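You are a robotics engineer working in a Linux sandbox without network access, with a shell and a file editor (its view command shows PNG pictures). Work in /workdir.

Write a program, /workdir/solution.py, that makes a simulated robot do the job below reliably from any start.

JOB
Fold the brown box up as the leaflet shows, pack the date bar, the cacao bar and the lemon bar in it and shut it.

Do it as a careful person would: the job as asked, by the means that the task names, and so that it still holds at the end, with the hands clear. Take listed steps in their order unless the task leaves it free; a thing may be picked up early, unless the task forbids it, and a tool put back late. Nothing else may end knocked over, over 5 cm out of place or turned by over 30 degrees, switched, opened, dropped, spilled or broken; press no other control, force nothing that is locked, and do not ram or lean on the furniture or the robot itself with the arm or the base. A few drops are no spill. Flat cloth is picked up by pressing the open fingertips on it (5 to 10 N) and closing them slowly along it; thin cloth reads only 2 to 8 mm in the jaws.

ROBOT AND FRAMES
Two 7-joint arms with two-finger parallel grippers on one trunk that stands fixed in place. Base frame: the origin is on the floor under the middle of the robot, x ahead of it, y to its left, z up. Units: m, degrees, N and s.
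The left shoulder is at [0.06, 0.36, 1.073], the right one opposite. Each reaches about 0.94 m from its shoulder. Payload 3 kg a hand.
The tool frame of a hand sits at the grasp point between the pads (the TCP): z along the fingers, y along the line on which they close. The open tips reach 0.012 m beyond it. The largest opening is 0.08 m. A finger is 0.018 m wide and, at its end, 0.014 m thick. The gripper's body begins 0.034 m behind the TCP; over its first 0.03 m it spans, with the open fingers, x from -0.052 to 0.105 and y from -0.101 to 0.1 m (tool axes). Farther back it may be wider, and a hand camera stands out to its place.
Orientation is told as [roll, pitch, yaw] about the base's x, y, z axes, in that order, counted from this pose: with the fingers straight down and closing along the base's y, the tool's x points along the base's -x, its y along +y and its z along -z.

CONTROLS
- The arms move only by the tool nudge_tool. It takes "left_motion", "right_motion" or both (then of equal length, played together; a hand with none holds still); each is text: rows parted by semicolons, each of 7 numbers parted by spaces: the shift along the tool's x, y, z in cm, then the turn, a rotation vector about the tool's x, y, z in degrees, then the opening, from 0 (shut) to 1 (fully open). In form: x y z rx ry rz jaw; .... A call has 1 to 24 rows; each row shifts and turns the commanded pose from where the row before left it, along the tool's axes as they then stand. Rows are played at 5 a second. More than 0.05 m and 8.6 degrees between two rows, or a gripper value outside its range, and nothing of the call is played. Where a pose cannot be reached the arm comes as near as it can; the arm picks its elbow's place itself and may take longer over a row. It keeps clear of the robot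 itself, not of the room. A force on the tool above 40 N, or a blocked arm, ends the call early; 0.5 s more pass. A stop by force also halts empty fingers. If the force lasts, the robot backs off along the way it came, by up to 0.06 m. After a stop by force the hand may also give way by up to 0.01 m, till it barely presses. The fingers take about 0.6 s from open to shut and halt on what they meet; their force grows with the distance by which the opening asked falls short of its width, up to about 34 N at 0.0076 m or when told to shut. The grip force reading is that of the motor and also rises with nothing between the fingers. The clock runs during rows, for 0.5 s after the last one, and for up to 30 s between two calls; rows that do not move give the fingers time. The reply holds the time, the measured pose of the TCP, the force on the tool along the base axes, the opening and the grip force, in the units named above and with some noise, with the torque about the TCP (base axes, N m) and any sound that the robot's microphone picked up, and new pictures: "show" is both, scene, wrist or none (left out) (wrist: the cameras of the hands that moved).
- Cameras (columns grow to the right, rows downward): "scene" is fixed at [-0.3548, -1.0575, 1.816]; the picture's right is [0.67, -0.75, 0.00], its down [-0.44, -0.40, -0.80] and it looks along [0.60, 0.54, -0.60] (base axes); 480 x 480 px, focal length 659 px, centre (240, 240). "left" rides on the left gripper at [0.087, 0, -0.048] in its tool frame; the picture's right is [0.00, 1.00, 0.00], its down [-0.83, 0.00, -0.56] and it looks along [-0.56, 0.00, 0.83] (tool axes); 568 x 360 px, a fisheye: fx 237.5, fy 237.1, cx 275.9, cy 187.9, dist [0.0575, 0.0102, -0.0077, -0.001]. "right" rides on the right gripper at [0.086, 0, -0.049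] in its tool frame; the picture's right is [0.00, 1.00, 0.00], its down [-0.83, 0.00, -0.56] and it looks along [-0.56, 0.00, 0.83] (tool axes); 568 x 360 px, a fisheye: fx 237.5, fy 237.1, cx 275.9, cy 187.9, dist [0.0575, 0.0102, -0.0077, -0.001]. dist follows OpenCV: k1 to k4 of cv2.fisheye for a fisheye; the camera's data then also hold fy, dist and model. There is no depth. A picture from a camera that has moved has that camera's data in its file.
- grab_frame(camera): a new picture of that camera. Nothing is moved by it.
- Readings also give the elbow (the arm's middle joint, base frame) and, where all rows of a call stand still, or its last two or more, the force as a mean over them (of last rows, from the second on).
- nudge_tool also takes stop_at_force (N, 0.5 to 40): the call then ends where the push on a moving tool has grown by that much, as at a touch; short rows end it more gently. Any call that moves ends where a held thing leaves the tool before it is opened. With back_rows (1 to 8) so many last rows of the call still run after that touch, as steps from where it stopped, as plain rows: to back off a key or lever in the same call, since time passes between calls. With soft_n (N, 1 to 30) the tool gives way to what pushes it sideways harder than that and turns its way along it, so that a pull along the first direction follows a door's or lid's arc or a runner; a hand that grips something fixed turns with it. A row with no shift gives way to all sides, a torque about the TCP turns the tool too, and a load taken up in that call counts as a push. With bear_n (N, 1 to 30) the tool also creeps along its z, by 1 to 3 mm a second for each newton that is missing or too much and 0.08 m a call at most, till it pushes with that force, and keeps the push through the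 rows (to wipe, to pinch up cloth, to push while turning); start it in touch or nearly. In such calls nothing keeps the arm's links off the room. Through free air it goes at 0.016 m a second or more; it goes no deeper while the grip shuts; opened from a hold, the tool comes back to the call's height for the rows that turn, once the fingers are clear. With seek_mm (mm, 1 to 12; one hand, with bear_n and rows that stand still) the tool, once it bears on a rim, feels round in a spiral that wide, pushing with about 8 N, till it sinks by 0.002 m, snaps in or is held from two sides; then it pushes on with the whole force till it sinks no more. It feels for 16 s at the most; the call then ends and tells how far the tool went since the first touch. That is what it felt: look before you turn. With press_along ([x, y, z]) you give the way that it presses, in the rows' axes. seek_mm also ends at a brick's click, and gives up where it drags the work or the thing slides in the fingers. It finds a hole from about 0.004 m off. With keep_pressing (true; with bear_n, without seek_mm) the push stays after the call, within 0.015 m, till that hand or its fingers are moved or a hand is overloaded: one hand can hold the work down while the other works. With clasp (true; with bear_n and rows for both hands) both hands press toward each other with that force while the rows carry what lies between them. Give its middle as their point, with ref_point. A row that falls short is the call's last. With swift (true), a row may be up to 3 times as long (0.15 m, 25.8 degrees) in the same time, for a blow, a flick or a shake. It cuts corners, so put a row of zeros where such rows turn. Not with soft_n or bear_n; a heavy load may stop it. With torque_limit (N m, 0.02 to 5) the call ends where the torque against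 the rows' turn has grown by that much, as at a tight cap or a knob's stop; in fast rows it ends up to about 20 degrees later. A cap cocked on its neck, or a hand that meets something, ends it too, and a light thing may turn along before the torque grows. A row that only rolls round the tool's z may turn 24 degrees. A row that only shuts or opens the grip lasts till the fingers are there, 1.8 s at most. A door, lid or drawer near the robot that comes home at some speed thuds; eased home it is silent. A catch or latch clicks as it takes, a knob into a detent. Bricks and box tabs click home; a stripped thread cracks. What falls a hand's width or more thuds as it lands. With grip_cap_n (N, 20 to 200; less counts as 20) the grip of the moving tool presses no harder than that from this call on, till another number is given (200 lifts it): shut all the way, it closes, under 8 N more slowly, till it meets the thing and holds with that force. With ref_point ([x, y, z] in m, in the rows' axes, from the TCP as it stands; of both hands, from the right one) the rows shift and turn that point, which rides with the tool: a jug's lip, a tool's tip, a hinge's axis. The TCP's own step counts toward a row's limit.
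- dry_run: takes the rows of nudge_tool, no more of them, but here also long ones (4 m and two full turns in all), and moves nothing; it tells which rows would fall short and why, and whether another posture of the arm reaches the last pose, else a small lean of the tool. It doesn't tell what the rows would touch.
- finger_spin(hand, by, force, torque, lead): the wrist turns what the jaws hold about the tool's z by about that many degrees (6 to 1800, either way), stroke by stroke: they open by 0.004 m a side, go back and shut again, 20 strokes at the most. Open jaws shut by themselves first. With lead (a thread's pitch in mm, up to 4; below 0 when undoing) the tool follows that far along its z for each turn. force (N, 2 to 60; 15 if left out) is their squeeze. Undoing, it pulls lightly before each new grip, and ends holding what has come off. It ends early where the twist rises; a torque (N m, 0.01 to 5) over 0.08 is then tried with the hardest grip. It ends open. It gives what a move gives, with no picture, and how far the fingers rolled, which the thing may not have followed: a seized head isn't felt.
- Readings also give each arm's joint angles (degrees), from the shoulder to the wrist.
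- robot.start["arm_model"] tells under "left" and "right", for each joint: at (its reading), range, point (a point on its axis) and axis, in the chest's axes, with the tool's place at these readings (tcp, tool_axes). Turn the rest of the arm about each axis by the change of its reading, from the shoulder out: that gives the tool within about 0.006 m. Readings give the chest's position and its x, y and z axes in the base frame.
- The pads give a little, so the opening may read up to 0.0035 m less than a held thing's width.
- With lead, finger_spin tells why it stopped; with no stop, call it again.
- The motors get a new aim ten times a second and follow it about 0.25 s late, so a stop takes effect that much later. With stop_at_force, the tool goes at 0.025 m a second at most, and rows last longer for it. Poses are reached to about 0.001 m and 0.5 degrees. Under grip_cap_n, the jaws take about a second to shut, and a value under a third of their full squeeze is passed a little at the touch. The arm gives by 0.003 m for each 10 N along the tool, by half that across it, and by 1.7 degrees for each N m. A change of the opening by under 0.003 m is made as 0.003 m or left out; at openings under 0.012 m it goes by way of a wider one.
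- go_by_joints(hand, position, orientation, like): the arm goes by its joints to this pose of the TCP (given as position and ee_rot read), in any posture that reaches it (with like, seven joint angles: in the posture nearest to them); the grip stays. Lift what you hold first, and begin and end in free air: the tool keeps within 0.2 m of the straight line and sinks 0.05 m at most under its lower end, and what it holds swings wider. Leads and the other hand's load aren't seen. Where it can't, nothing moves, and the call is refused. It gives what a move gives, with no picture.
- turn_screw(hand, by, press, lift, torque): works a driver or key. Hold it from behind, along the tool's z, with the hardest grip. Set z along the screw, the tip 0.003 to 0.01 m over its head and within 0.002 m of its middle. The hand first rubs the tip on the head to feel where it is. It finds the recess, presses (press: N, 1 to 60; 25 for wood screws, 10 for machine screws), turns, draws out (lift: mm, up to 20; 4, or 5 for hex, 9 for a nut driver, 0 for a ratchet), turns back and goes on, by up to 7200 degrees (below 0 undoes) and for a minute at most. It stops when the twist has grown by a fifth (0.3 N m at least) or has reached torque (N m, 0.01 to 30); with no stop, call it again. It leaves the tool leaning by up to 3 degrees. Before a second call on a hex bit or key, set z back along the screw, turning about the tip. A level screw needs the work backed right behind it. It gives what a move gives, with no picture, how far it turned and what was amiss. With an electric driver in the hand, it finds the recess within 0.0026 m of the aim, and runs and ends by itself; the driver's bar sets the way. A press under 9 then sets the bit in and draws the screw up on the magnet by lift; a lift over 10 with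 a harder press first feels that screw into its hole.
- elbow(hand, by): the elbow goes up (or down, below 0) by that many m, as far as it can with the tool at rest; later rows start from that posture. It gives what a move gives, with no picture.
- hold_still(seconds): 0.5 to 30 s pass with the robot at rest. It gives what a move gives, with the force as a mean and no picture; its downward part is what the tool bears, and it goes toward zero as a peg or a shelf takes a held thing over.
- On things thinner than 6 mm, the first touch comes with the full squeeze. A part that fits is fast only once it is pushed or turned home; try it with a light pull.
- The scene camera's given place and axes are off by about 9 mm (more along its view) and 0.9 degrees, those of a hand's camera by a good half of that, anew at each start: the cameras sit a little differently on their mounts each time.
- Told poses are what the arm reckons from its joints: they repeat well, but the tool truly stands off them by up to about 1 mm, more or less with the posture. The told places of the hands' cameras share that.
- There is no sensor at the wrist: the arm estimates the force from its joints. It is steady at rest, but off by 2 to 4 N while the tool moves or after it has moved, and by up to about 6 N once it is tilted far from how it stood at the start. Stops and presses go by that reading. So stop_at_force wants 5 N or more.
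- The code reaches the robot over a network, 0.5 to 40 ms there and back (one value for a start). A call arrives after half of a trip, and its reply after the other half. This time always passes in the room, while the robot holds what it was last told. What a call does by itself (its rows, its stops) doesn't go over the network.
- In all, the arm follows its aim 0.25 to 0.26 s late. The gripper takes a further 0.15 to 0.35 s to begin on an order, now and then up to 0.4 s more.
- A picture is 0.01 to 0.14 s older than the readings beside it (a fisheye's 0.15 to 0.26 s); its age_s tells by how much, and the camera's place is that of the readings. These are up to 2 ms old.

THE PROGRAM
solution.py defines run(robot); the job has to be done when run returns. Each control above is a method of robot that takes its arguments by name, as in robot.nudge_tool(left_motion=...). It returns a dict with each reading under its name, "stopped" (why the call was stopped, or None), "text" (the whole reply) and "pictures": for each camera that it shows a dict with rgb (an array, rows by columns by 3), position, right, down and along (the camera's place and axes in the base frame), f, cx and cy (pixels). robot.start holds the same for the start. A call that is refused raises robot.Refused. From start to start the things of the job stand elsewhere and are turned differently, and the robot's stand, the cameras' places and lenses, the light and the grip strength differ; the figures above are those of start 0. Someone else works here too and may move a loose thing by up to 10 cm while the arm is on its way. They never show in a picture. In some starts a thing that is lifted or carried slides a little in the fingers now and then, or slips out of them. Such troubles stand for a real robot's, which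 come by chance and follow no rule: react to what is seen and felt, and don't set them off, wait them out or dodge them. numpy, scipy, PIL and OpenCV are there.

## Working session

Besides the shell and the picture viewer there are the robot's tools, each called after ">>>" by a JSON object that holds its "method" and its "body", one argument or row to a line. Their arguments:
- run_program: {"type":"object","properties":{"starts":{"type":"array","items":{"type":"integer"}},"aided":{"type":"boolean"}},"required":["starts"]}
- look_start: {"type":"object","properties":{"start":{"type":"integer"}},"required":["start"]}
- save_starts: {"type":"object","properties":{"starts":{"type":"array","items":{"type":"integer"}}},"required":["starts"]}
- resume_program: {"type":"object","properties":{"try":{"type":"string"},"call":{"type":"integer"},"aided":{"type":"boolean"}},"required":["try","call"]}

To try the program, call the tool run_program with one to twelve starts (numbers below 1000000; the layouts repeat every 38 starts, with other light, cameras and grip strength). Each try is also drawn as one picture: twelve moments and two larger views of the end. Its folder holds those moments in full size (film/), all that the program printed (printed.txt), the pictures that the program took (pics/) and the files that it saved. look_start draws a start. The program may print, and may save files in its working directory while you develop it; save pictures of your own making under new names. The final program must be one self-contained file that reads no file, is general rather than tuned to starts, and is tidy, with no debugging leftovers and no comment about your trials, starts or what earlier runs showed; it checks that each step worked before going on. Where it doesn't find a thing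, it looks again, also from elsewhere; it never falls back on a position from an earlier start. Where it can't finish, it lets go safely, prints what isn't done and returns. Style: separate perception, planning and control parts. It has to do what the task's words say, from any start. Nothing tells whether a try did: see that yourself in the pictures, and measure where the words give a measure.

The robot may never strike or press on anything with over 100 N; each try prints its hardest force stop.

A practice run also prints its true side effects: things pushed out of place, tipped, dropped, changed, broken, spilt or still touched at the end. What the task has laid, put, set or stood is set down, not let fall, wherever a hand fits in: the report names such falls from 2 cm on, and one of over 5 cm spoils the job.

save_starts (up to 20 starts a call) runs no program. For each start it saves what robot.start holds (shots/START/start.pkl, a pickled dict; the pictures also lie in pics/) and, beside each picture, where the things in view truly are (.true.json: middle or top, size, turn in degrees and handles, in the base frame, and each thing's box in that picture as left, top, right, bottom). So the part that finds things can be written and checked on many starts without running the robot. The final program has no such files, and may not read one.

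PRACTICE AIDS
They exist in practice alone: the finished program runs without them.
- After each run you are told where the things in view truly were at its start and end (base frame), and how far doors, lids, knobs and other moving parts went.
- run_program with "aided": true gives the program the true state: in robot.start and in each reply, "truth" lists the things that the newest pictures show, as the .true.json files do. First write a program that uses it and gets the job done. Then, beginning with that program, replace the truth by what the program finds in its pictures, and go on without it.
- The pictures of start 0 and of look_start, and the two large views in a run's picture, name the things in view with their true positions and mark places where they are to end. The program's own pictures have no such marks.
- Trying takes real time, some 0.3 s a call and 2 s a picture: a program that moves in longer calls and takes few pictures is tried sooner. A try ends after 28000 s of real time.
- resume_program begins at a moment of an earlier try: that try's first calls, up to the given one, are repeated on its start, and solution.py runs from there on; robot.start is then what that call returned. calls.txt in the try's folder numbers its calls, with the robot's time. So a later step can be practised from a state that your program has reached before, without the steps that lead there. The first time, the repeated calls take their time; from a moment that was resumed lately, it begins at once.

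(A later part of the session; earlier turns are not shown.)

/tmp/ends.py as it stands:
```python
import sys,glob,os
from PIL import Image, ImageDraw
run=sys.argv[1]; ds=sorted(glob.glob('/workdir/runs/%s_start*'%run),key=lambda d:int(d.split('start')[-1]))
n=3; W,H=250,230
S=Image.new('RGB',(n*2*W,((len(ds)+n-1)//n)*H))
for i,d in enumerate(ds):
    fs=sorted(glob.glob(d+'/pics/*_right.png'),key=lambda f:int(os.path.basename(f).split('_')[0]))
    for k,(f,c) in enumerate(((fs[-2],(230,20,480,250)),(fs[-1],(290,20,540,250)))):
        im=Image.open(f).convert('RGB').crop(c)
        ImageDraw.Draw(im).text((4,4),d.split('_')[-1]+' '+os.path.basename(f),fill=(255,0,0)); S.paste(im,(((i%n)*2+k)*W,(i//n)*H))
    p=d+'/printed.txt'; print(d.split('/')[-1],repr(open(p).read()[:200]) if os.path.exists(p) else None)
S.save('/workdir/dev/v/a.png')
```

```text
truly, at the start (base frame, m): brown box middle [0.722, -0.226, 0.741], turned 167.0 degrees; date bar middle [0.597, -0.035, 0.749], turned 76.0 degrees; brown box inside top [0.722, -0.228, 0.743], turned 167.0 degrees; cacao bar middle [0.87, 0.085, 0.749], turned -105.0 degrees; lemon bar middle [0.717, 0.002, 0.749], turned -170.0 degrees; brown box right lid wing middle [0.589, -0.383, 0.741], turned to 0.0 degrees (shut 90.0, open 0.0); pothos cutting middle [0.669, 0.185, 0.824], turned -20.0 degrees; brown box right back ear middle [0.601, -0.292, 0.741], turned to 0.0 degrees (shut 90.0, open 0.0); brown box lid middle [0.68, -0.402, 0.741], turned to 0.0 degrees (shut 90.0, open 0.0); brown box lid flap middle [0.661, -0.483, 0.741], turned to 0.0 degrees (shut 90.0, open 0.0); brown box back wall middle [0.701, -0.317, 0.741], turned to -0.0 degrees (shut 90.0, open 0.0); pothos cutting middle [0.723, 0.185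, 0.824], turned 20.0 degrees; glass tube middle [0.669, 0.275, 0.813], turned -90.0 degrees; brown box right side middle [0.622, -0.202, 0.741], turned to 0.0 degrees (shut 90.0, open 0.0); brown box left lid wing middle [0.77, -0.427, 0.741], turned to 0.0 degrees (shut 90.0, open 0.0); glass tube middle [0.723, 0.275, 0.813], turned -90.0 degrees
truly, at the end (base frame, m): brown box middle [0.605, -0.18, 0.741], turned 163.0 degrees; brown box inside top [0.605, -0.181, 0.743], turned 163.0 degrees; cacao bar middle [0.606, -0.179, 0.752], turned 163.0 degrees; lemon bar middle [0.657, -0.194, 0.752], turned 163.0 degrees; pothos cutting middle [0.669, 0.185, 0.824], turned -20.0 degrees; glass tube middle [0.669, 0.275, 0.813], turned -90.0 degrees; pothos cutting middle [0.723, 0.185, 0.824], turned 20.0 degrees; glass tube middle [0.723, 0.275, 0.813], turned -90.0 degrees; cutting holder middle [0.75, 0.185, 0.777], turned -90.0 degrees; pothos cutting middle [0.777, 0.185, 0.824], turned -5.0 degrees; glass tube middle [0.777, 0.275, 0.813], turned -90.0 degrees; tube holder middle [0.75, 0.275, 0.755], turned -90.0 degrees; brown box back wall middle [0.584, -0.249, 0.763], turned to 87.2 degrees (shut 90.0, open 0.0); pothos cutting middle [0.831, 0.185, 0.824], turned 10.0 degrees; brown box wall top middle [0.625, -0.114, 0.785], turned to 88.7 degrees (shut 90.0, open 0.0); brown box left back ear middle [0.64, -0.261, 0.763], turned to 90.4 degrees (shut 90.0, open 0.0)
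truly, parts that move: brown box right lid wing turns from 90 (shut) to 0 (open) degrees: 0 at the start, 0 to 172 on the way, 88.4 at the end; brown box right back ear turns from 90 (shut) to 0 (open) degrees: 0 at the start, -2.5 to 172 on the way, 90.5 at the end; brown box lid turns from 90 (shut) to 0 (open) degrees: 0 at the start, -1.6 to 93.1 on the way, 93.1 at the end; brown box lid flap turns from 90 (shut) to 0 (open) degrees: 0 at the start, 0 to 126.5 on the way, 86.4 at the end; brown box back wall turns from 90 (shut) to 0 (open) degrees: -0 at the start, -1.1 to 90.6 on the way, 87.2 at the end; brown box right side turns from 90 (shut) to 0 (open) degrees: 0 at the start, 0 to 135.8 on the way, 89.6 at the end; brown box left lid wing turns from 90 (shut) to 0 (open) degrees: 0 at the start, 0 to 172 on the way, 88.4 at the end; brown box front wall turns from 90 (shut) to 0 (open) degrees: -0 at the start, -0 to 92.6 on the way, 89.3 at the end

start 204: the program ran to its end; ended at 712 s after 381 calls; force stops 0; side effects: none; picture: runs/103_start204/film.png
truly, at the start (base frame, m): brown box middle [0.652, -0.187, 0.741], turned -167.0 degrees; date bar middle [0.594, 0.078, 0.749], turned -149.0 degrees; brown box inside top [0.653, -0.188, 0.743], turned -167.0 degrees; cacao bar middle [0.709, 0.186, 0.749], turned 173.0 degrees; lemon bar middle [0.779, 0.078, 0.749], turned 0.0 degrees; pothos cutting middle [0.669, 0.285, 0.824], turned -20.0 degrees; pothos cutting middle [0.723, 0.285, 0.824], turned 20.0 degrees; glass tube middle [0.669, 0.375, 0.813], turned -90.0 degrees; pothos cutting middle [0.777, 0.285, 0.824], turned -5.0 degrees; brown box right side middle [0.552, -0.21, 0.741], turned to 0.0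 degrees (shut 90.0, open 0.0); glass tube middle [0.723, 0.375, 0.813], turned -90.0 degrees; cutting holder middle [0.75, 0.285, 0.777], turned -90.0 degrees; brown box right front ear middle [0.531, -0.117, 0.741], turned to -0.0 degrees (shut 90.0, open 0.0); brown box right back ear middle [0.573, -0.3, 0.741], turned to 0.0 degrees (shut 90.0, open 0.0); brown box front wall middle [0.631, -0.096, 0.741], turned to -0.0 degrees (shut 90.0, open 0.0); brown box back wall middle [0.674, -0.277, 0.741], turned to -0.0 degrees (shut 90.0, open 0.0)
truly, at the end (base frame, m): brown box middle [0.606, -0.143, 0.741], turned 163.0 degrees; date bar middle [0.553, -0.128, 0.752], turned 164.0 degrees; brown box inside top [0.606, -0.144, 0.743], turned 163.0 degrees; cacao bar middle [0.655, -0.164, 0.752], turned 163.0 degrees; lemon bar middle [0.606, -0.145, 0.752], turned -18.0 degrees; pothos cutting middle [0.669, 0.285, 0.824], turned -20.0 degrees; pothos cutting middle [0.723, 0.285, 0.824], turned 20.0 degrees; glass tube middle [0.669, 0.375, 0.813], turned -90.0 degrees; cutting holder middle [0.75, 0.285, 0.777], turned -90.0 degrees; pothos cutting middle [0.777, 0.285, 0.824], turned -5.0 degrees; glass tube middle [0.723, 0.375, 0.813], turned -90.0 degrees; brown box wall top middle [0.626, -0.077, 0.785], turned to 87.1 degrees (shut 90.0, open 0.0); brown box front wall middle [0.627, -0.074, 0.763], turned to 89.3 degrees (shut 90.0, open 0.0); brown box inner wall middle [0.625, -0.081, 0.764], turned to 91.9 degrees (shut 90.0, open 0.0); brown box right side middle [0.528, -0.118, 0.763], turned to 89.7 degrees (shut 90.0, open 0.0); glass tube middle [0.777, 0.375, 0.813], turned -90.0 degrees
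truly, parts that move: brown box right side turns from 90 (shut) to 0 (open) degrees: 0 at the start, 0 to 133.7 on the way, 89.7 at the end; brown box right front ear turns from 90 (shut) to 0 (open) degrees: -0 at the start, -0.1 to 172 on the way, 89.5 at the end; brown box right back ear turns from 90 (shut) to 0 (open) degrees: 0 at the start, -0.1 to 172 on the way, 89.4 at the end; brown box front wall turns from 90 (shut) to 0 (open) degrees: -0 at the start, -0.1 to 92.7 on the way, 89.3 at the end; brown box back wall turns from 90 (shut) to 0 (open) degrees: -0 at the start, -1.4 to 90.6 on the way, 87.1 at the end; brown box inner wall turns from 90 (shut) to 0 (open) degrees: 0 at the start, 0 to 108.4 on the way, 91.9 at the end; brown box wall top turns from 90 (shut) to 0 (open) degrees: -0 at the start, -0 to 97.2 on the way, 87.1 at the end; brown box left side turns from 90 (shut) to 0 (open) degrees: 0 at the start, 0 to 137 on the way, 89.4 at the end

start 205: the program ran to its end; ended at 776 s after 415 calls; force stops 0; side effects: none; picture: runs/103_start205/film.png
truly, at the start (base frame, m): brown box middle [0.717, -0.181, 0.741], turned -179.0 degrees; date bar middle [0.681, 0.1, 0.749], turned -169.0 degrees; brown box inside top [0.717, -0.182, 0.743], turned -179.0 degrees; cacao bar middle [0.723, 0.197, 0.749], turned 85.0 degrees; lemon bar middle [0.856, 0.143, 0.749], turned 23.0 degrees; pothos cutting middle [0.669, 0.285, 0.824], turned -20.0 degrees; pothos cutting middle [0.723, 0.285, 0.824], turned 20.0 degrees; brown box right back ear middle [0.616, -0.275, 0.741], turned to 0.0 degrees (shut 90.0, open 0.0); brown box right side middle [0.614, -0.183, 0.741], turned to 0.0 degrees (shut 90.0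, open 0.0); glass tube middle [0.669, 0.375, 0.813], turned -90.0 degrees; pothos cutting middle [0.777, 0.285, 0.824], turned -5.0 degrees; glass tube middle [0.723, 0.375, 0.813], turned -90.0 degrees; brown box right lid wing middle [0.628, -0.367, 0.741], turned to 0.0 degrees (shut 90.0, open 0.0); brown box right front ear middle [0.612, -0.087, 0.741], turned to -0.0 degrees (shut 90.0, open 0.0); cutting holder middle [0.75, 0.285, 0.777], turned -90.0 degrees; brown box back wall middle [0.719, -0.274, 0.741], turned to -0.0 degrees (shut 90.0, open 0.0)
truly, at the end (base frame, m): brown box middle [0.606, -0.144, 0.741], turned 164.0 degrees; date bar middle [0.556, -0.132, 0.752], turned 163.0 degrees; brown box inside top [0.606, -0.146, 0.743], turned 164.0 degrees; cacao bar middle [0.656, -0.162, 0.752], turned -16.0 degrees; lemon bar middle [0.604, -0.149, 0.752], turned -17.0 degrees; pothos cutting middle [0.669, 0.285, 0.824], turned -20.0 degrees; pothos cutting middle [0.723, 0.285, 0.824], turned 20.0 degrees; glass tube middle [0.669, 0.375, 0.813], turned -90.0 degrees; cutting holder middle [0.75, 0.285, 0.777], turned -90.0 degrees; pothos cutting middle [0.777, 0.285, 0.824], turned -5.0 degrees; glass tube middle [0.723, 0.375, 0.813], turned -90.0 degrees; brown box wall top middle [0.625, -0.079, 0.785], turned to 88.7 degrees (shut 90.0, open 0.0); brown box front wall middle [0.626, -0.075, 0.763], turned to 89.3 degrees (shut 90.0, open 0.0); brown box inner wall middle [0.624, -0.082, 0.763], turned to 90.3 degrees (shut 90.0, open 0.0); brown box lid flap middle [0.623, -0.086, 0.761], turned to 85.6 degrees (shut 90.0, open 0.0); brown box right side middle [0.528, -0.121, 0.763], turned to 89.7 degrees (shut 90.0, open 0.0)
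truly, parts that move: brown box right back ear turns from 90 (shut) to 0 (open) degrees: 0 at the start, -2.4 to 172 on the way, 89.5 at the end; brown box right side turns from 90 (shut) to 0 (open) degrees: 0 at the start, 0 to 135.8 on the way, 89.7 at the end; brown box right lid wing turns from 90 (shut) to 0 (open) degrees: 0 at the start, 0 to 172 on the way, 87.5 at the end; brown box right front ear turns from 90 (shut) to 0 (open) degrees: -0 at the start, -2.4 to 172 on the way, 89.5 at the end; brown box back wall turns from 90 (shut) to 0 (open) degrees: -0 at the start, -1.1 to 90.7 on the way, 88.6 at the end; brown box front wall turns from 90 (shut) to 0 (open) degrees: -0 at the start, -0 to 91.9 on the way, 89.3 at the end; brown box wall top turns from 90 (shut) to 0 (open) degrees: -0 at the start, -0 to 97.3 on the way, 88.7 at the end; brown box left side turns from 90 (shut) to 0 (open) degrees: 0 at the start, 0 to 137.3 on the way, 89.5 at the end

start 206: the program ran to its end; ended at 811 s after 463 calls; force stops 0; side effects: bar date broken; picture: runs/103_start206/film.png
truly, at the start (base frame, m): brown box middle [0.64, -0.278, 0.741], turned 172.0 degrees; date bar middle [0.623, 0.004, 0.749], turned 21.0 degrees; brown box inside top [0.64, -0.279, 0.743], turned 172.0 degrees; cacao bar middle [0.686, 0.106, 0.749], turned -66.0 degrees; lemon bar middle [0.834, 0.048, 0.749], turned 36.0 degrees; pothos cutting middle [0.669, 0.185, 0.824], turned -20.0 degrees; pothos cutting middle [0.723, 0.185, 0.824], turned 20.0 degrees; glass tube middle [0.669, 0.275, 0.813], turned -90.0 degrees; pothos cutting middle [0.777, 0.185, 0.824], turned -5.0 degrees; glass tube middle [0.723, 0.275, 0.813], turned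 -90.0 degrees; glass tube middle [0.777, 0.275, 0.813], turned -90.0 degrees; pothos cutting middle [0.831, 0.185, 0.824], turned 10.0 degrees; cutting holder middle [0.75, 0.185, 0.777], turned -90.0 degrees; brown box right side middle [0.538, -0.264, 0.741], turned to 0.0 degrees (shut 90.0, open 0.0); glass tube middle [0.831, 0.275, 0.813], turned -90.0 degrees; brown box right back ear middle [0.526, -0.356, 0.741], turned to 0.0 degrees (shut 90.0, open 0.0)
truly, at the end (base frame, m): brown box middle [0.604, -0.161, 0.741], turned 163.0 degrees; date bar middle [0.608, -0.002, 0.749], turned 20.0 degrees; brown box inside top [0.604, -0.163, 0.743], turned 163.0 degrees; cacao bar middle [0.686, 0.106, 0.749], turned -66.0 degrees; lemon bar middle [0.834, 0.048, 0.749], turned 36.0 degrees; pothos cutting middle [0.669, 0.185, 0.824], turned -20.0 degrees; brown box lid flap middle [0.539, -0.38, 0.838], turned to 63.7 degrees (shut 90.0, open 0.0); pothos cutting middle [0.723, 0.185, 0.824], turned 20.0 degrees; glass tube middle [0.669, 0.275, 0.813], turned -90.0 degrees; brown box right front ear middle [0.572, -0.08, 0.763], turned to 89.5 degrees (shut 90.0, open 0.0); glass tube middle [0.723, 0.275, 0.813], turned -90.0 degrees; pothos cutting middle [0.777, 0.185, 0.824], turned -5.0 degrees; brown box wall top middle [0.624, -0.096, 0.785], turned to 87.0 degrees (shut 90.0, open 0.0); cutting holder middle [0.75, 0.185, 0.777], turned -90.0 degrees; brown box left lid wing middle [0.631, -0.341, 0.807], turned to 88.7 degrees (shut 90.0, open 0.0); brown box lid middle [0.555, -0.323, 0.791], turned to -0.6 degrees (shut 90.0, open 0.0)
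truly, parts that move: brown box right side turns from 90 (shut) to 0 (open) degrees: 0 at the start, 0 to 135.9 on the way, 89.9 at the end; brown box right back ear turns from 90 (shut) to 0 (open) degrees: 0 at the start, -2.7 to 172 on the way, 92.1 at the end; brown box right front ear turns from 90 (shut) to 0 (open) degrees: -0 at the start, -2.7 to 172 on the way, 89.5 at the end; brown box back wall turns from 90 (shut) to 0 (open) degrees: -0 at the start, -1.2 to 82.9 on the way, 27.4 at the end; brown box front wall turns from 90 (shut) to 0 (open) degrees: -0 at the start, -0 to 92.6 on the way, 89.3 at the end; brown box left side turns from 90 (shut) to 0 (open) degrees: 0 at the start, 0 to 136.3 on the way, 88.9 at the end; brown box left back ear turns from 90 (shut) to 0 (open) degrees: 0 at the start, -3.1 to 172 on the way, 92.7 at the end; brown box left front ear turns from 90 (shut) to 0 (open) degrees: -0 at the start, -3.1 to 172 on the way, 89.5 at the end
Stopped: the date bar does not go in. Not done: packing the bars; shutting the lid.

start 207: the program ran to its end; ended at 704 s after 374 calls; force stops 0; side effects: none; picture: runs/103_start207/film.png
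truly, at the start (base frame, m): brown box middle [0.695, -0.2, 0.741], turned 170.0 degrees; date bar middle [0.569, 0.045, 0.749], turned -173.0 degrees; brown box inside top [0.695, -0.202, 0.743], turned 170.0 degrees; cacao bar middle [0.766, 0.127, 0.749], turned 132.0 degrees; lemon bar middle [0.661, 0.141, 0.749], turned -167.0 degrees; pothos cutting middle [0.669, 0.285, 0.824], turned -20.0 degrees; pothos cutting middle [0.723, 0.285, 0.824], turned 20.0 degrees; glass tube middle [0.669, 0.375, 0.813], turned -90.0 degrees; brown box right back ear middle [0.578, -0.274, 0.741], turned to 0.0 degrees (shut 90.0, open 0.0); pothos cutting middle [0.777, 0.285, 0.824], turned -5.0 degrees; brown box right lid wing middle [0.573, -0.366, 0.741], turned to 0.0 degrees (shut 90.0, open 0.0); glass tube middle [0.723, 0.375, 0.813], turned -90.0 degrees; cutting holder middle [0.75, 0.285, 0.777], turned -90.0 degrees; brown box right side middle [0.593, -0.183, 0.741], turned to 0.0 degrees (shut 90.0, open 0.0); brown box back wall middle [0.68, -0.292, 0.741], turned to -0.0 degrees (shut 90.0, open 0.0); brown box lid middle [0.665, -0.379, 0.741], turned to 0.0 degrees (shut 90.0, open 0.0)
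truly, at the end (base frame, m): brown box middle [0.606, -0.143, 0.741], turned 163.0 degrees; brown box inside top [0.605, -0.144, 0.743], turned 163.0 degrees; cacao bar middle [0.653, -0.164, 0.752], turned 162.0 degrees; lemon bar middle [0.606, -0.145, 0.752], turned 163.0 degrees; pothos cutting middle [0.669, 0.285, 0.824], turned -20.0 degrees; pothos cutting middle [0.723, 0.285, 0.824], turned 20.0 degrees; glass tube middle [0.669, 0.375, 0.813], turned -90.0 degrees; cutting holder middle [0.75, 0.285, 0.777], turned -90.0 degrees; pothos cutting middle [0.777, 0.285, 0.824], turned -5.0 degrees; glass tube middle [0.723, 0.375, 0.813], turned -90.0 degrees; brown box wall top middle [0.626, -0.077, 0.785], turned to 86.4 degrees (shut 90.0, open 0.0); brown box front wall middle [0.627, -0.074, 0.763], turned to 89.3 degrees (shut 90.0, open 0.0); brown box inner wall middle [0.625, -0.081, 0.764], turned to 92.6 degrees (shut 90.0, open 0.0); brown box right side middle [0.528, -0.119, 0.763], turned to 89.9 degrees (shut 90.0, open 0.0); glass tube middle [0.777, 0.375, 0.813], turned -90.0 degrees; pothos cutting middle [0.831, 0.285, 0.824], turned 10.0 degrees
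truly, parts that move: brown box right back ear turns from 90 (shut) to 0 (open) degrees: 0 at the start, -2 to 172.1 on the way, 90.9 at the end; brown box right lid wing turns from 90 (shut) to 0 (open) degrees: 0 at the start, 0 to 172 on the way, 88.5 at the end; brown box right side turns from 90 (shut) to 0 (open) degrees: 0 at the start, 0 to 135.6 on the way, 89.9 at the end; brown box back wall turns from 90 (shut) to 0 (open) degrees: -0 at the start, -1.4 to 90.6 on the way, 87.4 at the end; brown box lid turns from 90 (shut) to 0 (open) degrees: 0 at the start, -2.6 to 94.1 on the way, 94.1 at the end; brown box front wall turns from 90 (shut) to 0 (open) degrees: -0 at the start, -0.1 to 92.4 on the way, 89.3 at the end; brown box left side turns from 90 (shut) to 0 (open) degrees: 0 at the start, 0 to 137.2 on the way, 89.5 at the end; brown box left back ear turns from 90 (shut) to 0 (open) degrees: 0 at the start, -4.6 to 172.1 on the way, 90.8 at the end

start 208: the program ran to its end; ended at 730 s after 383 calls; force stops 0; side effects: none; picture: runs/103_start208/film.png
truly, at the start (base frame, m): brown box middle [0.71, -0.234, 0.741], turned -179.0 degrees; date bar middle [0.574, 0.028, 0.749], turned -10.0 degrees; brown box inside top [0.71, -0.236, 0.743], turned -179.0 degrees; cacao bar middle [0.681, 0.022, 0.749], turned -45.0 degrees; lemon bar middle [0.831, 0.007, 0.749], turned -70.0 degrees; pothos cutting middle [0.669, 0.185, 0.824], turned -20.0 degrees; pothos cutting middle [0.723, 0.185, 0.824], turned 20.0 degrees; pothos cutting middle [0.777, 0.185, 0.824], turned -5.0 degrees; glass tube middle [0.669, 0.275, 0.813], turned -90.0 degrees; glass tube middle [0.723, 0.275, 0.813], turned -90.0 degrees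; pothos cutting middle [0.831, 0.185, 0.824], turned 10.0 degrees; glass tube middle [0.777, 0.275, 0.813], turned -90.0 degrees; cutting holder middle [0.75, 0.185, 0.777], turned -90.0 degrees; glass tube middle [0.831, 0.275, 0.813], turned -90.0 degrees; brown box right back ear middle [0.61, -0.329, 0.741], turned to 0.0 degrees (shut 90.0, open 0.0); brown box right lid wing middle [0.622, -0.42, 0.741], turned to 0.0 degrees (shut 90.0, open 0.0)
truly, at the end (base frame, m): brown box middle [0.606, -0.143, 0.741], turned 164.0 degrees; date bar middle [0.556, -0.131, 0.752], turned -17.0 degrees; brown box inside top [0.605, -0.144, 0.743], turned 164.0 degrees; cacao bar middle [0.654, -0.164, 0.752], turned -17.0 degrees; lemon bar middle [0.606, -0.143, 0.752], turned -17.0 degrees; pothos cutting middle [0.669, 0.185, 0.824], turned -20.0 degrees; glass tube middle [0.669, 0.275, 0.813], turned -90.0 degrees; pothos cutting middle [0.723, 0.185, 0.824], turned 20.0 degrees; cutting holder middle [0.75, 0.185, 0.777], turned -90.0 degrees; pothos cutting middle [0.777, 0.185, 0.824], turned -5.0 degrees; tube holder middle [0.75, 0.275, 0.755], turned -90.0 degrees; brown box wall top middle [0.625, -0.077, 0.785], turned to 85.8 degrees (shut 90.0, open 0.0); brown box front wall middle [0.626, -0.074, 0.763], turned to 89.3 degrees (shut 90.0, open 0.0); brown box inner wall middle [0.624, -0.081, 0.764], turned to 93.3 degrees (shut 90.0, open 0.0); brown box lid flap middle [0.623, -0.085, 0.764], turned to 85.1 degrees (shut 90.0, open 0.0); brown box right side middle [0.528, -0.12, 0.763], turned to 89.7 degrees (shut 90.0, open 0.0)
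truly, parts that move: brown box right back ear turns from 90 (shut) to 0 (open) degrees: 0 at the start, -1.2 to 172 on the way, 89.4 at the end; brown box right lid wing turns from 90 (shut) to 0 (open) degrees: 0 at the start, 0 to 172 on the way, 88.5 at the end; brown box right side turns from 90 (shut) to 0 (open) degrees: 0 at the start, 0 to 134.8 on the way, 89.7 at the end; brown box back wall turns from 90 (shut) to 0 (open) degrees: -0 at the start, -1.3 to 90.6 on the way, 87.2 at the end; brown box front wall turns from 90 (shut) to 0 (open) degrees: -0 at the start, -0.1 to 92.7 on the way, 89.3 at the end; brown box right front ear turns from 90 (shut) to 0 (open) degrees: -0 at the start, -1.2 to 172 on the way, 89.5 at the end; brown box left side turns from 90 (shut) to 0 (open) degrees: 0 at the start, 0 to 136.8 on the way, 89.5 at the end; brown box wall top turns from 90 (shut) to 0 (open) degrees: -0 at the start, -0 to 87.4 on the way, 85.8 at the end

start 209: the program ran to its end; ended at 733 s after 384 calls; force stops 0; side effects: none; picture: runs/103_start209/film.png
truly, at the start (base frame, m): brown box middle [0.642, -0.173, 0.741], turned -177.0 degrees; date bar middle [0.815, 0.136, 0.749], turned -36.0 degrees; brown box inside top [0.642, -0.175, 0.743], turned -177.0 degrees; cacao bar middle [0.638, 0.212, 0.749], turned 73.0 degrees; lemon bar middle [0.629, 0.1, 0.749], turned -161.0 degrees; pothos cutting middle [0.669, 0.285, 0.824], turned -20.0 degrees; brown box right back ear middle [0.544, -0.271, 0.741], turned to 0.0 degrees (shut 90.0, open 0.0); brown box right lid wing middle [0.559, -0.362, 0.741], turned to 0.0 degrees (shut 90.0, open 0.0); brown box right side middle [0.539, -0.179, 0.741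], turned to 0.0 degrees (shut 90.0, open 0.0); brown box back wall middle [0.647, -0.266, 0.741], turned to -0.0 degrees (shut 90.0, open 0.0); glass tube middle [0.669, 0.375, 0.813], turned -90.0 degrees; pothos cutting middle [0.723, 0.285, 0.824], turned 20.0 degrees; brown box lid middle [0.651, -0.354, 0.741], turned to 0.0 degrees (shut 90.0, open 0.0); glass tube middle [0.723, 0.375, 0.813], turned -90.0 degrees; brown box right front ear middle [0.534, -0.084, 0.741], turned to -0.0 degrees (shut 90.0, open 0.0); pothos cutting middle [0.777, 0.285, 0.824], turned -5.0 degrees
truly, at the end (base frame, m): brown box middle [0.606, -0.141, 0.741], turned 163.0 degrees; date bar middle [0.555, -0.13, 0.752], turned -17.0 degrees; brown box inside top [0.606, -0.143, 0.743], turned 163.0 degrees; cacao bar middle [0.656, -0.161, 0.752], turned -17.0 degrees; lemon bar middle [0.607, -0.144, 0.752], turned 164.0 degrees; pothos cutting middle [0.669, 0.285, 0.824], turned -20.0 degrees; pothos cutting middle [0.723, 0.285, 0.824], turned 20.0 degrees; cutting holder middle [0.75, 0.285, 0.777], turned -90.0 degrees; pothos cutting middle [0.777, 0.285, 0.824], turned -5.0 degrees; brown box wall top middle [0.626, -0.076, 0.785], turned to 88.5 degrees (shut 90.0, open 0.0); brown box front wall middle [0.626, -0.072, 0.763], turned to 89.3 degrees (shut 90.0, open 0.0); brown box inner wall middle [0.624, -0.079, 0.764], turned to 90.6 degrees (shut 90.0, open 0.0); brown box lid flap middle [0.623, -0.084, 0.765], turned to 85.5 degrees (shut 90.0, open 0.0); brown box right side middle [0.528, -0.118, 0.763], turned to 89.6 degrees (shut 90.0, open 0.0); brown box right lid wing middle [0.531, -0.124, 0.767], turned to 88.7 degrees (shut 90.0, open 0.0); glass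 tube middle [0.777, 0.375, 0.813], turned -90.0 degrees
truly, parts that move: brown box right back ear turns from 90 (shut) to 0 (open) degrees: 0 at the start, -2 to 172.1 on the way, 89.3 at the end; brown box right lid wing turns from 90 (shut) to 0 (open) degrees: 0 at the start, 0 to 172 on the way, 88.7 at the end; brown box right side turns from 90 (shut) to 0 (open) degrees: 0 at the start, 0 to 135.6 on the way, 89.6 at the end; brown box back wall turns from 90 (shut) to 0 (open) degrees: -0 at the start, -1.3 to 90.6 on the way, 87.1 at the end; brown box lid turns from 90 (shut) to 0 (open) degrees: 0 at the start, -1.8 to 94 on the way, 94 at the end; brown box right front ear turns from 90 (shut) to 0 (open) degrees: -0 at the start, -2 to 172 on the way, 89.5 at the end; brown box inner wall turns from 90 (shut) to 0 (open) degrees: 0 at the start, 0 to 108.2 on the way, 90.6 at the end; brown box left side turns from 90 (shut) to 0 (open) degrees: 0 at the start, 0 to 137 on the way, 89.4 at the end

start 210: the program ran to its end; ended at 724 s after 383 calls; force stops 0; side effects: none; picture: runs/103_start210/film.png
truly, at the start (base frame, m): brown box middle [0.658, -0.118, 0.741], turned -161.0 degrees; date bar middle [0.629, 0.23, 0.749], turned -144.0 degrees; brown box inside top [0.659, -0.12, 0.743], turned -161.0 degrees; cacao bar middle [0.687, 0.131, 0.749], turned -97.0 degrees; lemon bar middle [0.786, 0.245, 0.749], turned 118.0 degrees; pothos cutting middle [0.669, 0.335, 0.824], turned -20.0 degrees; pothos cutting middle [0.723, 0.335, 0.824], turned 20.0 degrees; brown box inner wall middle [0.611, 0.016, 0.741], turned to 0.0 degrees (shut 90.0, open 0.0); glass tube middle [0.669, 0.425, 0.813], turned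 -90.0 degrees; pothos cutting middle [0.777, 0.335, 0.824], turned -5.0 degrees; brown box wall top middle [0.619, -0.007, 0.741], turned to -0.0 degrees (shut 90.0, open 0.0); cutting holder middle [0.75, 0.335, 0.777], turned -90.0 degrees; brown box right side middle [0.561, -0.152, 0.741], turned to 0.0 degrees (shut 90.0, open 0.0); glass tube middle [0.723, 0.425, 0.813], turned -90.0 degrees; brown box right front ear middle [0.529, -0.062, 0.741], turned to -0.0 degrees (shut 90.0, open 0.0); brown box front wall middle [0.627, -0.03, 0.741], turned to -0.0 degrees (shut 90.0, open 0.0)
truly, at the end (base frame, m): brown box middle [0.606, -0.144, 0.741], turned 163.0 degrees; date bar middle [0.556, -0.131, 0.752], turned 163.0 degrees; brown box inside top [0.605, -0.145, 0.743], turned 163.0 degrees; cacao bar middle [0.656, -0.164, 0.752], turned 163.0 degrees; lemon bar middle [0.608, -0.147, 0.752], turned 163.0 degrees; pothos cutting middle [0.669, 0.335, 0.824], turned -20.0 degrees; pothos cutting middle [0.723, 0.335, 0.824], turned 20.0 degrees; glass tube middle [0.669, 0.425, 0.813], turned -90.0 degrees; brown box wall top middle [0.626, -0.078, 0.785], turned to 86.7 degrees (shut 90.0, open 0.0); brown box front wall middle [0.627, -0.075, 0.763], turned to 89.3 degrees (shut 90.0, open 0.0); cutting holder middle [0.75, 0.335, 0.777], turned -90.0 degrees; pothos cutting middle [0.777, 0.335, 0.824], turned -5.0 degrees; brown box inner wall middle [0.625, -0.082, 0.764], turned to 92.3 degrees (shut 90.0, open 0.0); brown box right side middle [0.528, -0.12, 0.763], turned to 89.5 degrees (shut 90.0, open 0.0); glass tube middle [0.723, 0.425, 0.813], turned -90.0 degrees; brown box lid middle [0.604, -0.15, 0.781], turned to 94.4 degrees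 (shut 90.0, open 0.0)
truly, parts that move: brown box inner wall turns from 90 (shut) to 0 (open) degrees: 0 at the start, 0 to 108.1 on the way, 92.3 at the end; brown box wall top turns from 90 (shut) to 0 (open) degrees: -0 at the start, -0 to 97.5 on the way, 86.7 at the end; brown box right side turns from 90 (shut) to 0 (open) degrees: 0 at the start, 0 to 132.9 on the way, 89.5 at the end; brown box right front ear turns from 90 (shut) to 0 (open) degrees: -0 at the start, -0 to 172 on the way, 89.5 at the end; brown box front wall turns from 90 (shut) to 0 (open) degrees: -0 at the start, -0.1 to 92.7 on the way, 89.3 at the end; brown box left front ear turns from 90 (shut) to 0 (open) degrees: -0 at the start, -4.5 to 172 on the way, 89.5 at the end; brown box back wall turns from 90 (shut) to 0 (open) degrees: -0 at the start, -1.2 to 90.7 on the way, 88.2 at the end; brown box left side turns from 90 (shut) to 0 (open) degrees: 0 at the start, 0 to 137.2 on the way, 89.6 at the end

start 211: the program ran to its end; ended at 711 s after 374 calls; force stops 0; side effects: none; picture: runs/103_start211/film.png
truly, at the start (base frame, m): brown box middle [0.722, -0.177, 0.741], turned -175.0 degrees; date bar middle [0.592, 0.068, 0.749], turned -173.0 degrees; brown box inside top [0.722, -0.179, 0.743], turned -175.0 degrees; cacao bar middle [0.726, 0.096, 0.749], turned 82.0 degrees; lemon bar middle [0.823, 0.192, 0.749], turned -164.0 degrees; pothos cutting middle [0.669, 0.285, 0.824], turned -20.0 degrees; pothos cutting middle [0.723, 0.285, 0.824], turned 20.0 degrees; glass tube middle [0.669, 0.375, 0.813], turned -90.0 degrees; glass tube middle [0.723, 0.375, 0.813], turned -90.0 degrees; pothos cutting middle [0.777, 0.285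, 0.824], turned -5.0 degrees; cutting holder middle [0.75, 0.285, 0.777], turned -90.0 degrees; glass tube middle [0.777, 0.375, 0.813], turned -90.0 degrees; pothos cutting middle [0.831, 0.285, 0.824], turned 10.0 degrees; tube holder middle [0.75, 0.375, 0.755], turned -90.0 degrees; glass tube middle [0.831, 0.375, 0.813], turned -90.0 degrees; brown box right side middle [0.619, -0.185, 0.741], turned to 0.0 degrees (shut 90.0, open 0.0)
truly, at the end (base frame, m): brown box middle [0.606, -0.144, 0.741], turned 163.0 degrees; date bar middle [0.556, -0.129, 0.752], turned 163.0 degrees; brown box inside top [0.605, -0.145, 0.743], turned 163.0 degrees; lemon bar middle [0.607, -0.144, 0.752], turned 163.0 degrees; pothos cutting middle [0.669, 0.285, 0.824], turned -20.0 degrees; pothos cutting middle [0.723, 0.285, 0.824], turned 20.0 degrees; glass tube middle [0.669, 0.375, 0.813], turned -90.0 degrees; cutting holder middle [0.75, 0.285, 0.777], turned -90.0 degrees; pothos cutting middle [0.777, 0.285, 0.824], turned -5.0 degrees; glass tube middle [0.723, 0.375, 0.813], turned -90.0 degrees; brown box wall top middle [0.626, -0.078, 0.785], turned to 87.1 degrees (shut 90.0, open 0.0); brown box front wall middle [0.627, -0.075, 0.763], turned to 89.3 degrees (shut 90.0, open 0.0); brown box inner wall middle [0.625, -0.082, 0.764], turned to 91.9 degrees (shut 90.0, open 0.0); brown box right side middle [0.528, -0.12, 0.763], turned to 89.6 degrees (shut 90.0, open 0.0); brown box right lid wing middle [0.53, -0.125, 0.766], turned to 88.0 degrees (shut 90.0, open 0.0); glass tube middle [0.777, 0.375, 0.813], turned -90.0 degrees
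truly, parts that move: brown box right side turns from 90 (shut) to 0 (open) degrees: 0 at the start, 0 to 135 on the way, 89.6 at the end; brown box right front ear turns from 90 (shut) to 0 (open) degrees: -0 at the start, -1.3 to 172 on the way, 89.5 at the end; brown box right back ear turns from 90 (shut) to 0 (open) degrees: 0 at the start, -1.3 to 172 on the way, 89.3 at the end; brown box inner wall turns from 90 (shut) to 0 (open) degrees: 0 at the start, 0 to 100.5 on the way, 91.9 at the end; brown box back wall turns from 90 (shut) to 0 (open) degrees: -0 at the start, -1.1 to 90.6 on the way, 87.2 at the end; brown box front wall turns from 90 (shut) to 0 (open) degrees: -0 at the start, -0 to 92.6 on the way, 89.3 at the end; brown box wall top turns from 90 (shut) to 0 (open) degrees: -0 at the start, -0 to 97.2 on the way, 87.1 at the end; brown box left side turns from 90 (shut) to 0 (open) degrees: 0 at the start, 0 to 137.6 on the way, 89.6 at the end
```

```bash
cd /workdir; cp solution.py dev/final_b.py; cp -r dev/src dev/src_103; python3 /tmp/ends.py 103; cat runs/103_start206/printed.txt; tail -120 runs/103_start206/calls.txt | cut -c1-220; ls runs/103_start206/pics | tail -40
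```

```text
103_start200 ''
103_start201 ''
103_start202 ''
103_start203 ''
103_start204 ''
103_start205 ''
103_start206 'Stopped: the date bar does not go in. Not done: packing the bars; shutting the lid.\n'
103_start207 ''
103_start208 ''
103_start209 ''
103_start210 ''
103_start211 ''
Stopped: the date bar does not go in. Not done: packing the bars; shutting the lid.
344 637.7 s nudge_tool
345 639.7 s nudge_tool
346 641.2 s nudge_tool
347 643.1 s nudge_tool
348 644.5 s nudge_tool
349 646.4 s nudge_tool
350 647.9 s nudge_tool
351 649.9 s nudge_tool
352 651.4 s nudge_tool
353 652.9 s nudge_tool
354 654.3 s nudge_tool
355 656.6 s nudge_tool
356 658.1 s nudge_tool
357 658.9 s nudge_tool
358 660.0 s nudge_tool
359 662.2 s go_by_joints
360 663.3 s go_by_joints
361 664.3 s nudge_tool
362 665.2 s nudge_tool
363 667.9 s nudge_tool
364 668.8 s nudge_tool
365 668.9 s grab_frame
366 672.0 s nudge_tool
367 673.0 s nudge_tool
368 675.5 s nudge_tool
369 676.9 s nudge_tool
370 676.9 s grab_frame
371 678.1 s nudge_tool
372 679.4 s nudge_tool
373 680.9 s nudge_tool
374 681.6 s nudge_tool
375 683.6 s nudge_tool
376 685.1 s nudge_tool
377 687.0 s nudge_tool
378 688.6 s nudge_tool
379 690.5 s nudge_tool
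380 692.2 s nudge_tool
381 694.2 s nudge_tool
382 695.7 s nudge_tool
383 697.2 s nudge_tool
384 698.6 s nudge_tool
385 700.9 s nudge_tool
386 702.5 s nudge_tool
387 703.2 s nudge_tool
388 704.3 s nudge_tool
389 706.5 s go_by_joints
390 707.6 s go_by_joints
391 708.6 s nudge_tool
392 709.5 s nudge_tool
393 712.2 s nudge_tool
394 713.1 s nudge_tool
395 713.2 s grab_frame
396 716.4 s nudge_tool
397 717.3 s nudge_tool
398 719.9 s nudge_tool
399 721.2 s nudge_tool
400 721.2 s grab_frame
401 722.4 s nudge_tool
402 723.7 s nudge_tool
403 725.2 s nudge_tool
404 726.0 s nudge_tool
405 727.9 s nudge_tool
406 729.4 s nudge_tool
407 731.4 s nudge_tool
408 732.9 s nudge_tool
409 734.8 s nudge_tool
410 736.2 s nudge_tool
411 738.1 s nudge_tool
412 739.6 s nudge_tool
413 741.2 s nudge_tool
414 742.5 s nudge_tool
415 744.8 s nudge_tool
416 746.4 s nudge_tool
417 747.1 s nudge_tool
418 748.2 s nudge_tool
419 750.4 s go_by_joints
420 751.6 s go_by_joints
421 752.5 s nudge_tool
422 753.4 s nudge_tool
423 756.0 s nudge_tool
424 756.9 s nudge_tool
425 756.9 s grab_frame
426 760.1 s nudge_tool
427 761.0 s nudge_tool
428 763.6 s nudge_tool
429 764.9 s nudge_tool
430 764.9 s grab_frame
431 766.1 s nudge_tool
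432 767.4 s nudge_tool
433 768.9 s nudge_tool
434 769.6 s nudge_tool
435 771.6 s nudge_tool
436 773.1 s nudge_tool
437 775.0 s nudge_tool
438 776.4 s nudge_tool
439 778.3 s nudge_tool
440 779.9 s nudge_tool
441 781.6 s nudge_tool
442 783.1 s nudge_tool
443 784.7 s nudge_tool
444 786.0 s nudge_tool
445 788.3 s nudge_tool
446 789.9 s nudge_tool
447 790.6 s nudge_tool
448 791.7 s nudge_tool
449 793.9 s go_by_joints
450 795.1 s go_by_joints
451 796.0 s nudge_tool
452 796.9 s nudge_tool
453 799.5 s nudge_tool
454 800.4 s nudge_tool
455 800.4 s grab_frame
456 802.6 s nudge_tool
457 803.4 s nudge_tool
458 804.5 s nudge_tool
459 806.0 s nudge_tool
460 806.8 s nudge_tool
461 807.7 s nudge_tool
462 808.5 s go_by_joints
463 811.1 s go_by_joints
256_right.json
256_right.png
271_right.json
271_right.png
286_right.json
286_right.png
295_right.json
295_right.png
310_right.json
310_right.png
315_left.json
315_left.png
318_left.json
318_left.png
321_left.json
321_left.png
325_left.json
325_left.png
352_right.json
352_right.png
357_left.json
357_left.png
383_right.json
383_right.png
389_left.json
389_left.png
415_right.json
415_right.png
420_left.json
420_left.png
446_right.json
446_right.png
451_left.json
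451_left.png
477_right.json
477_right.png
482_left.json
482_left.png
508_right.json
508_right.png
```

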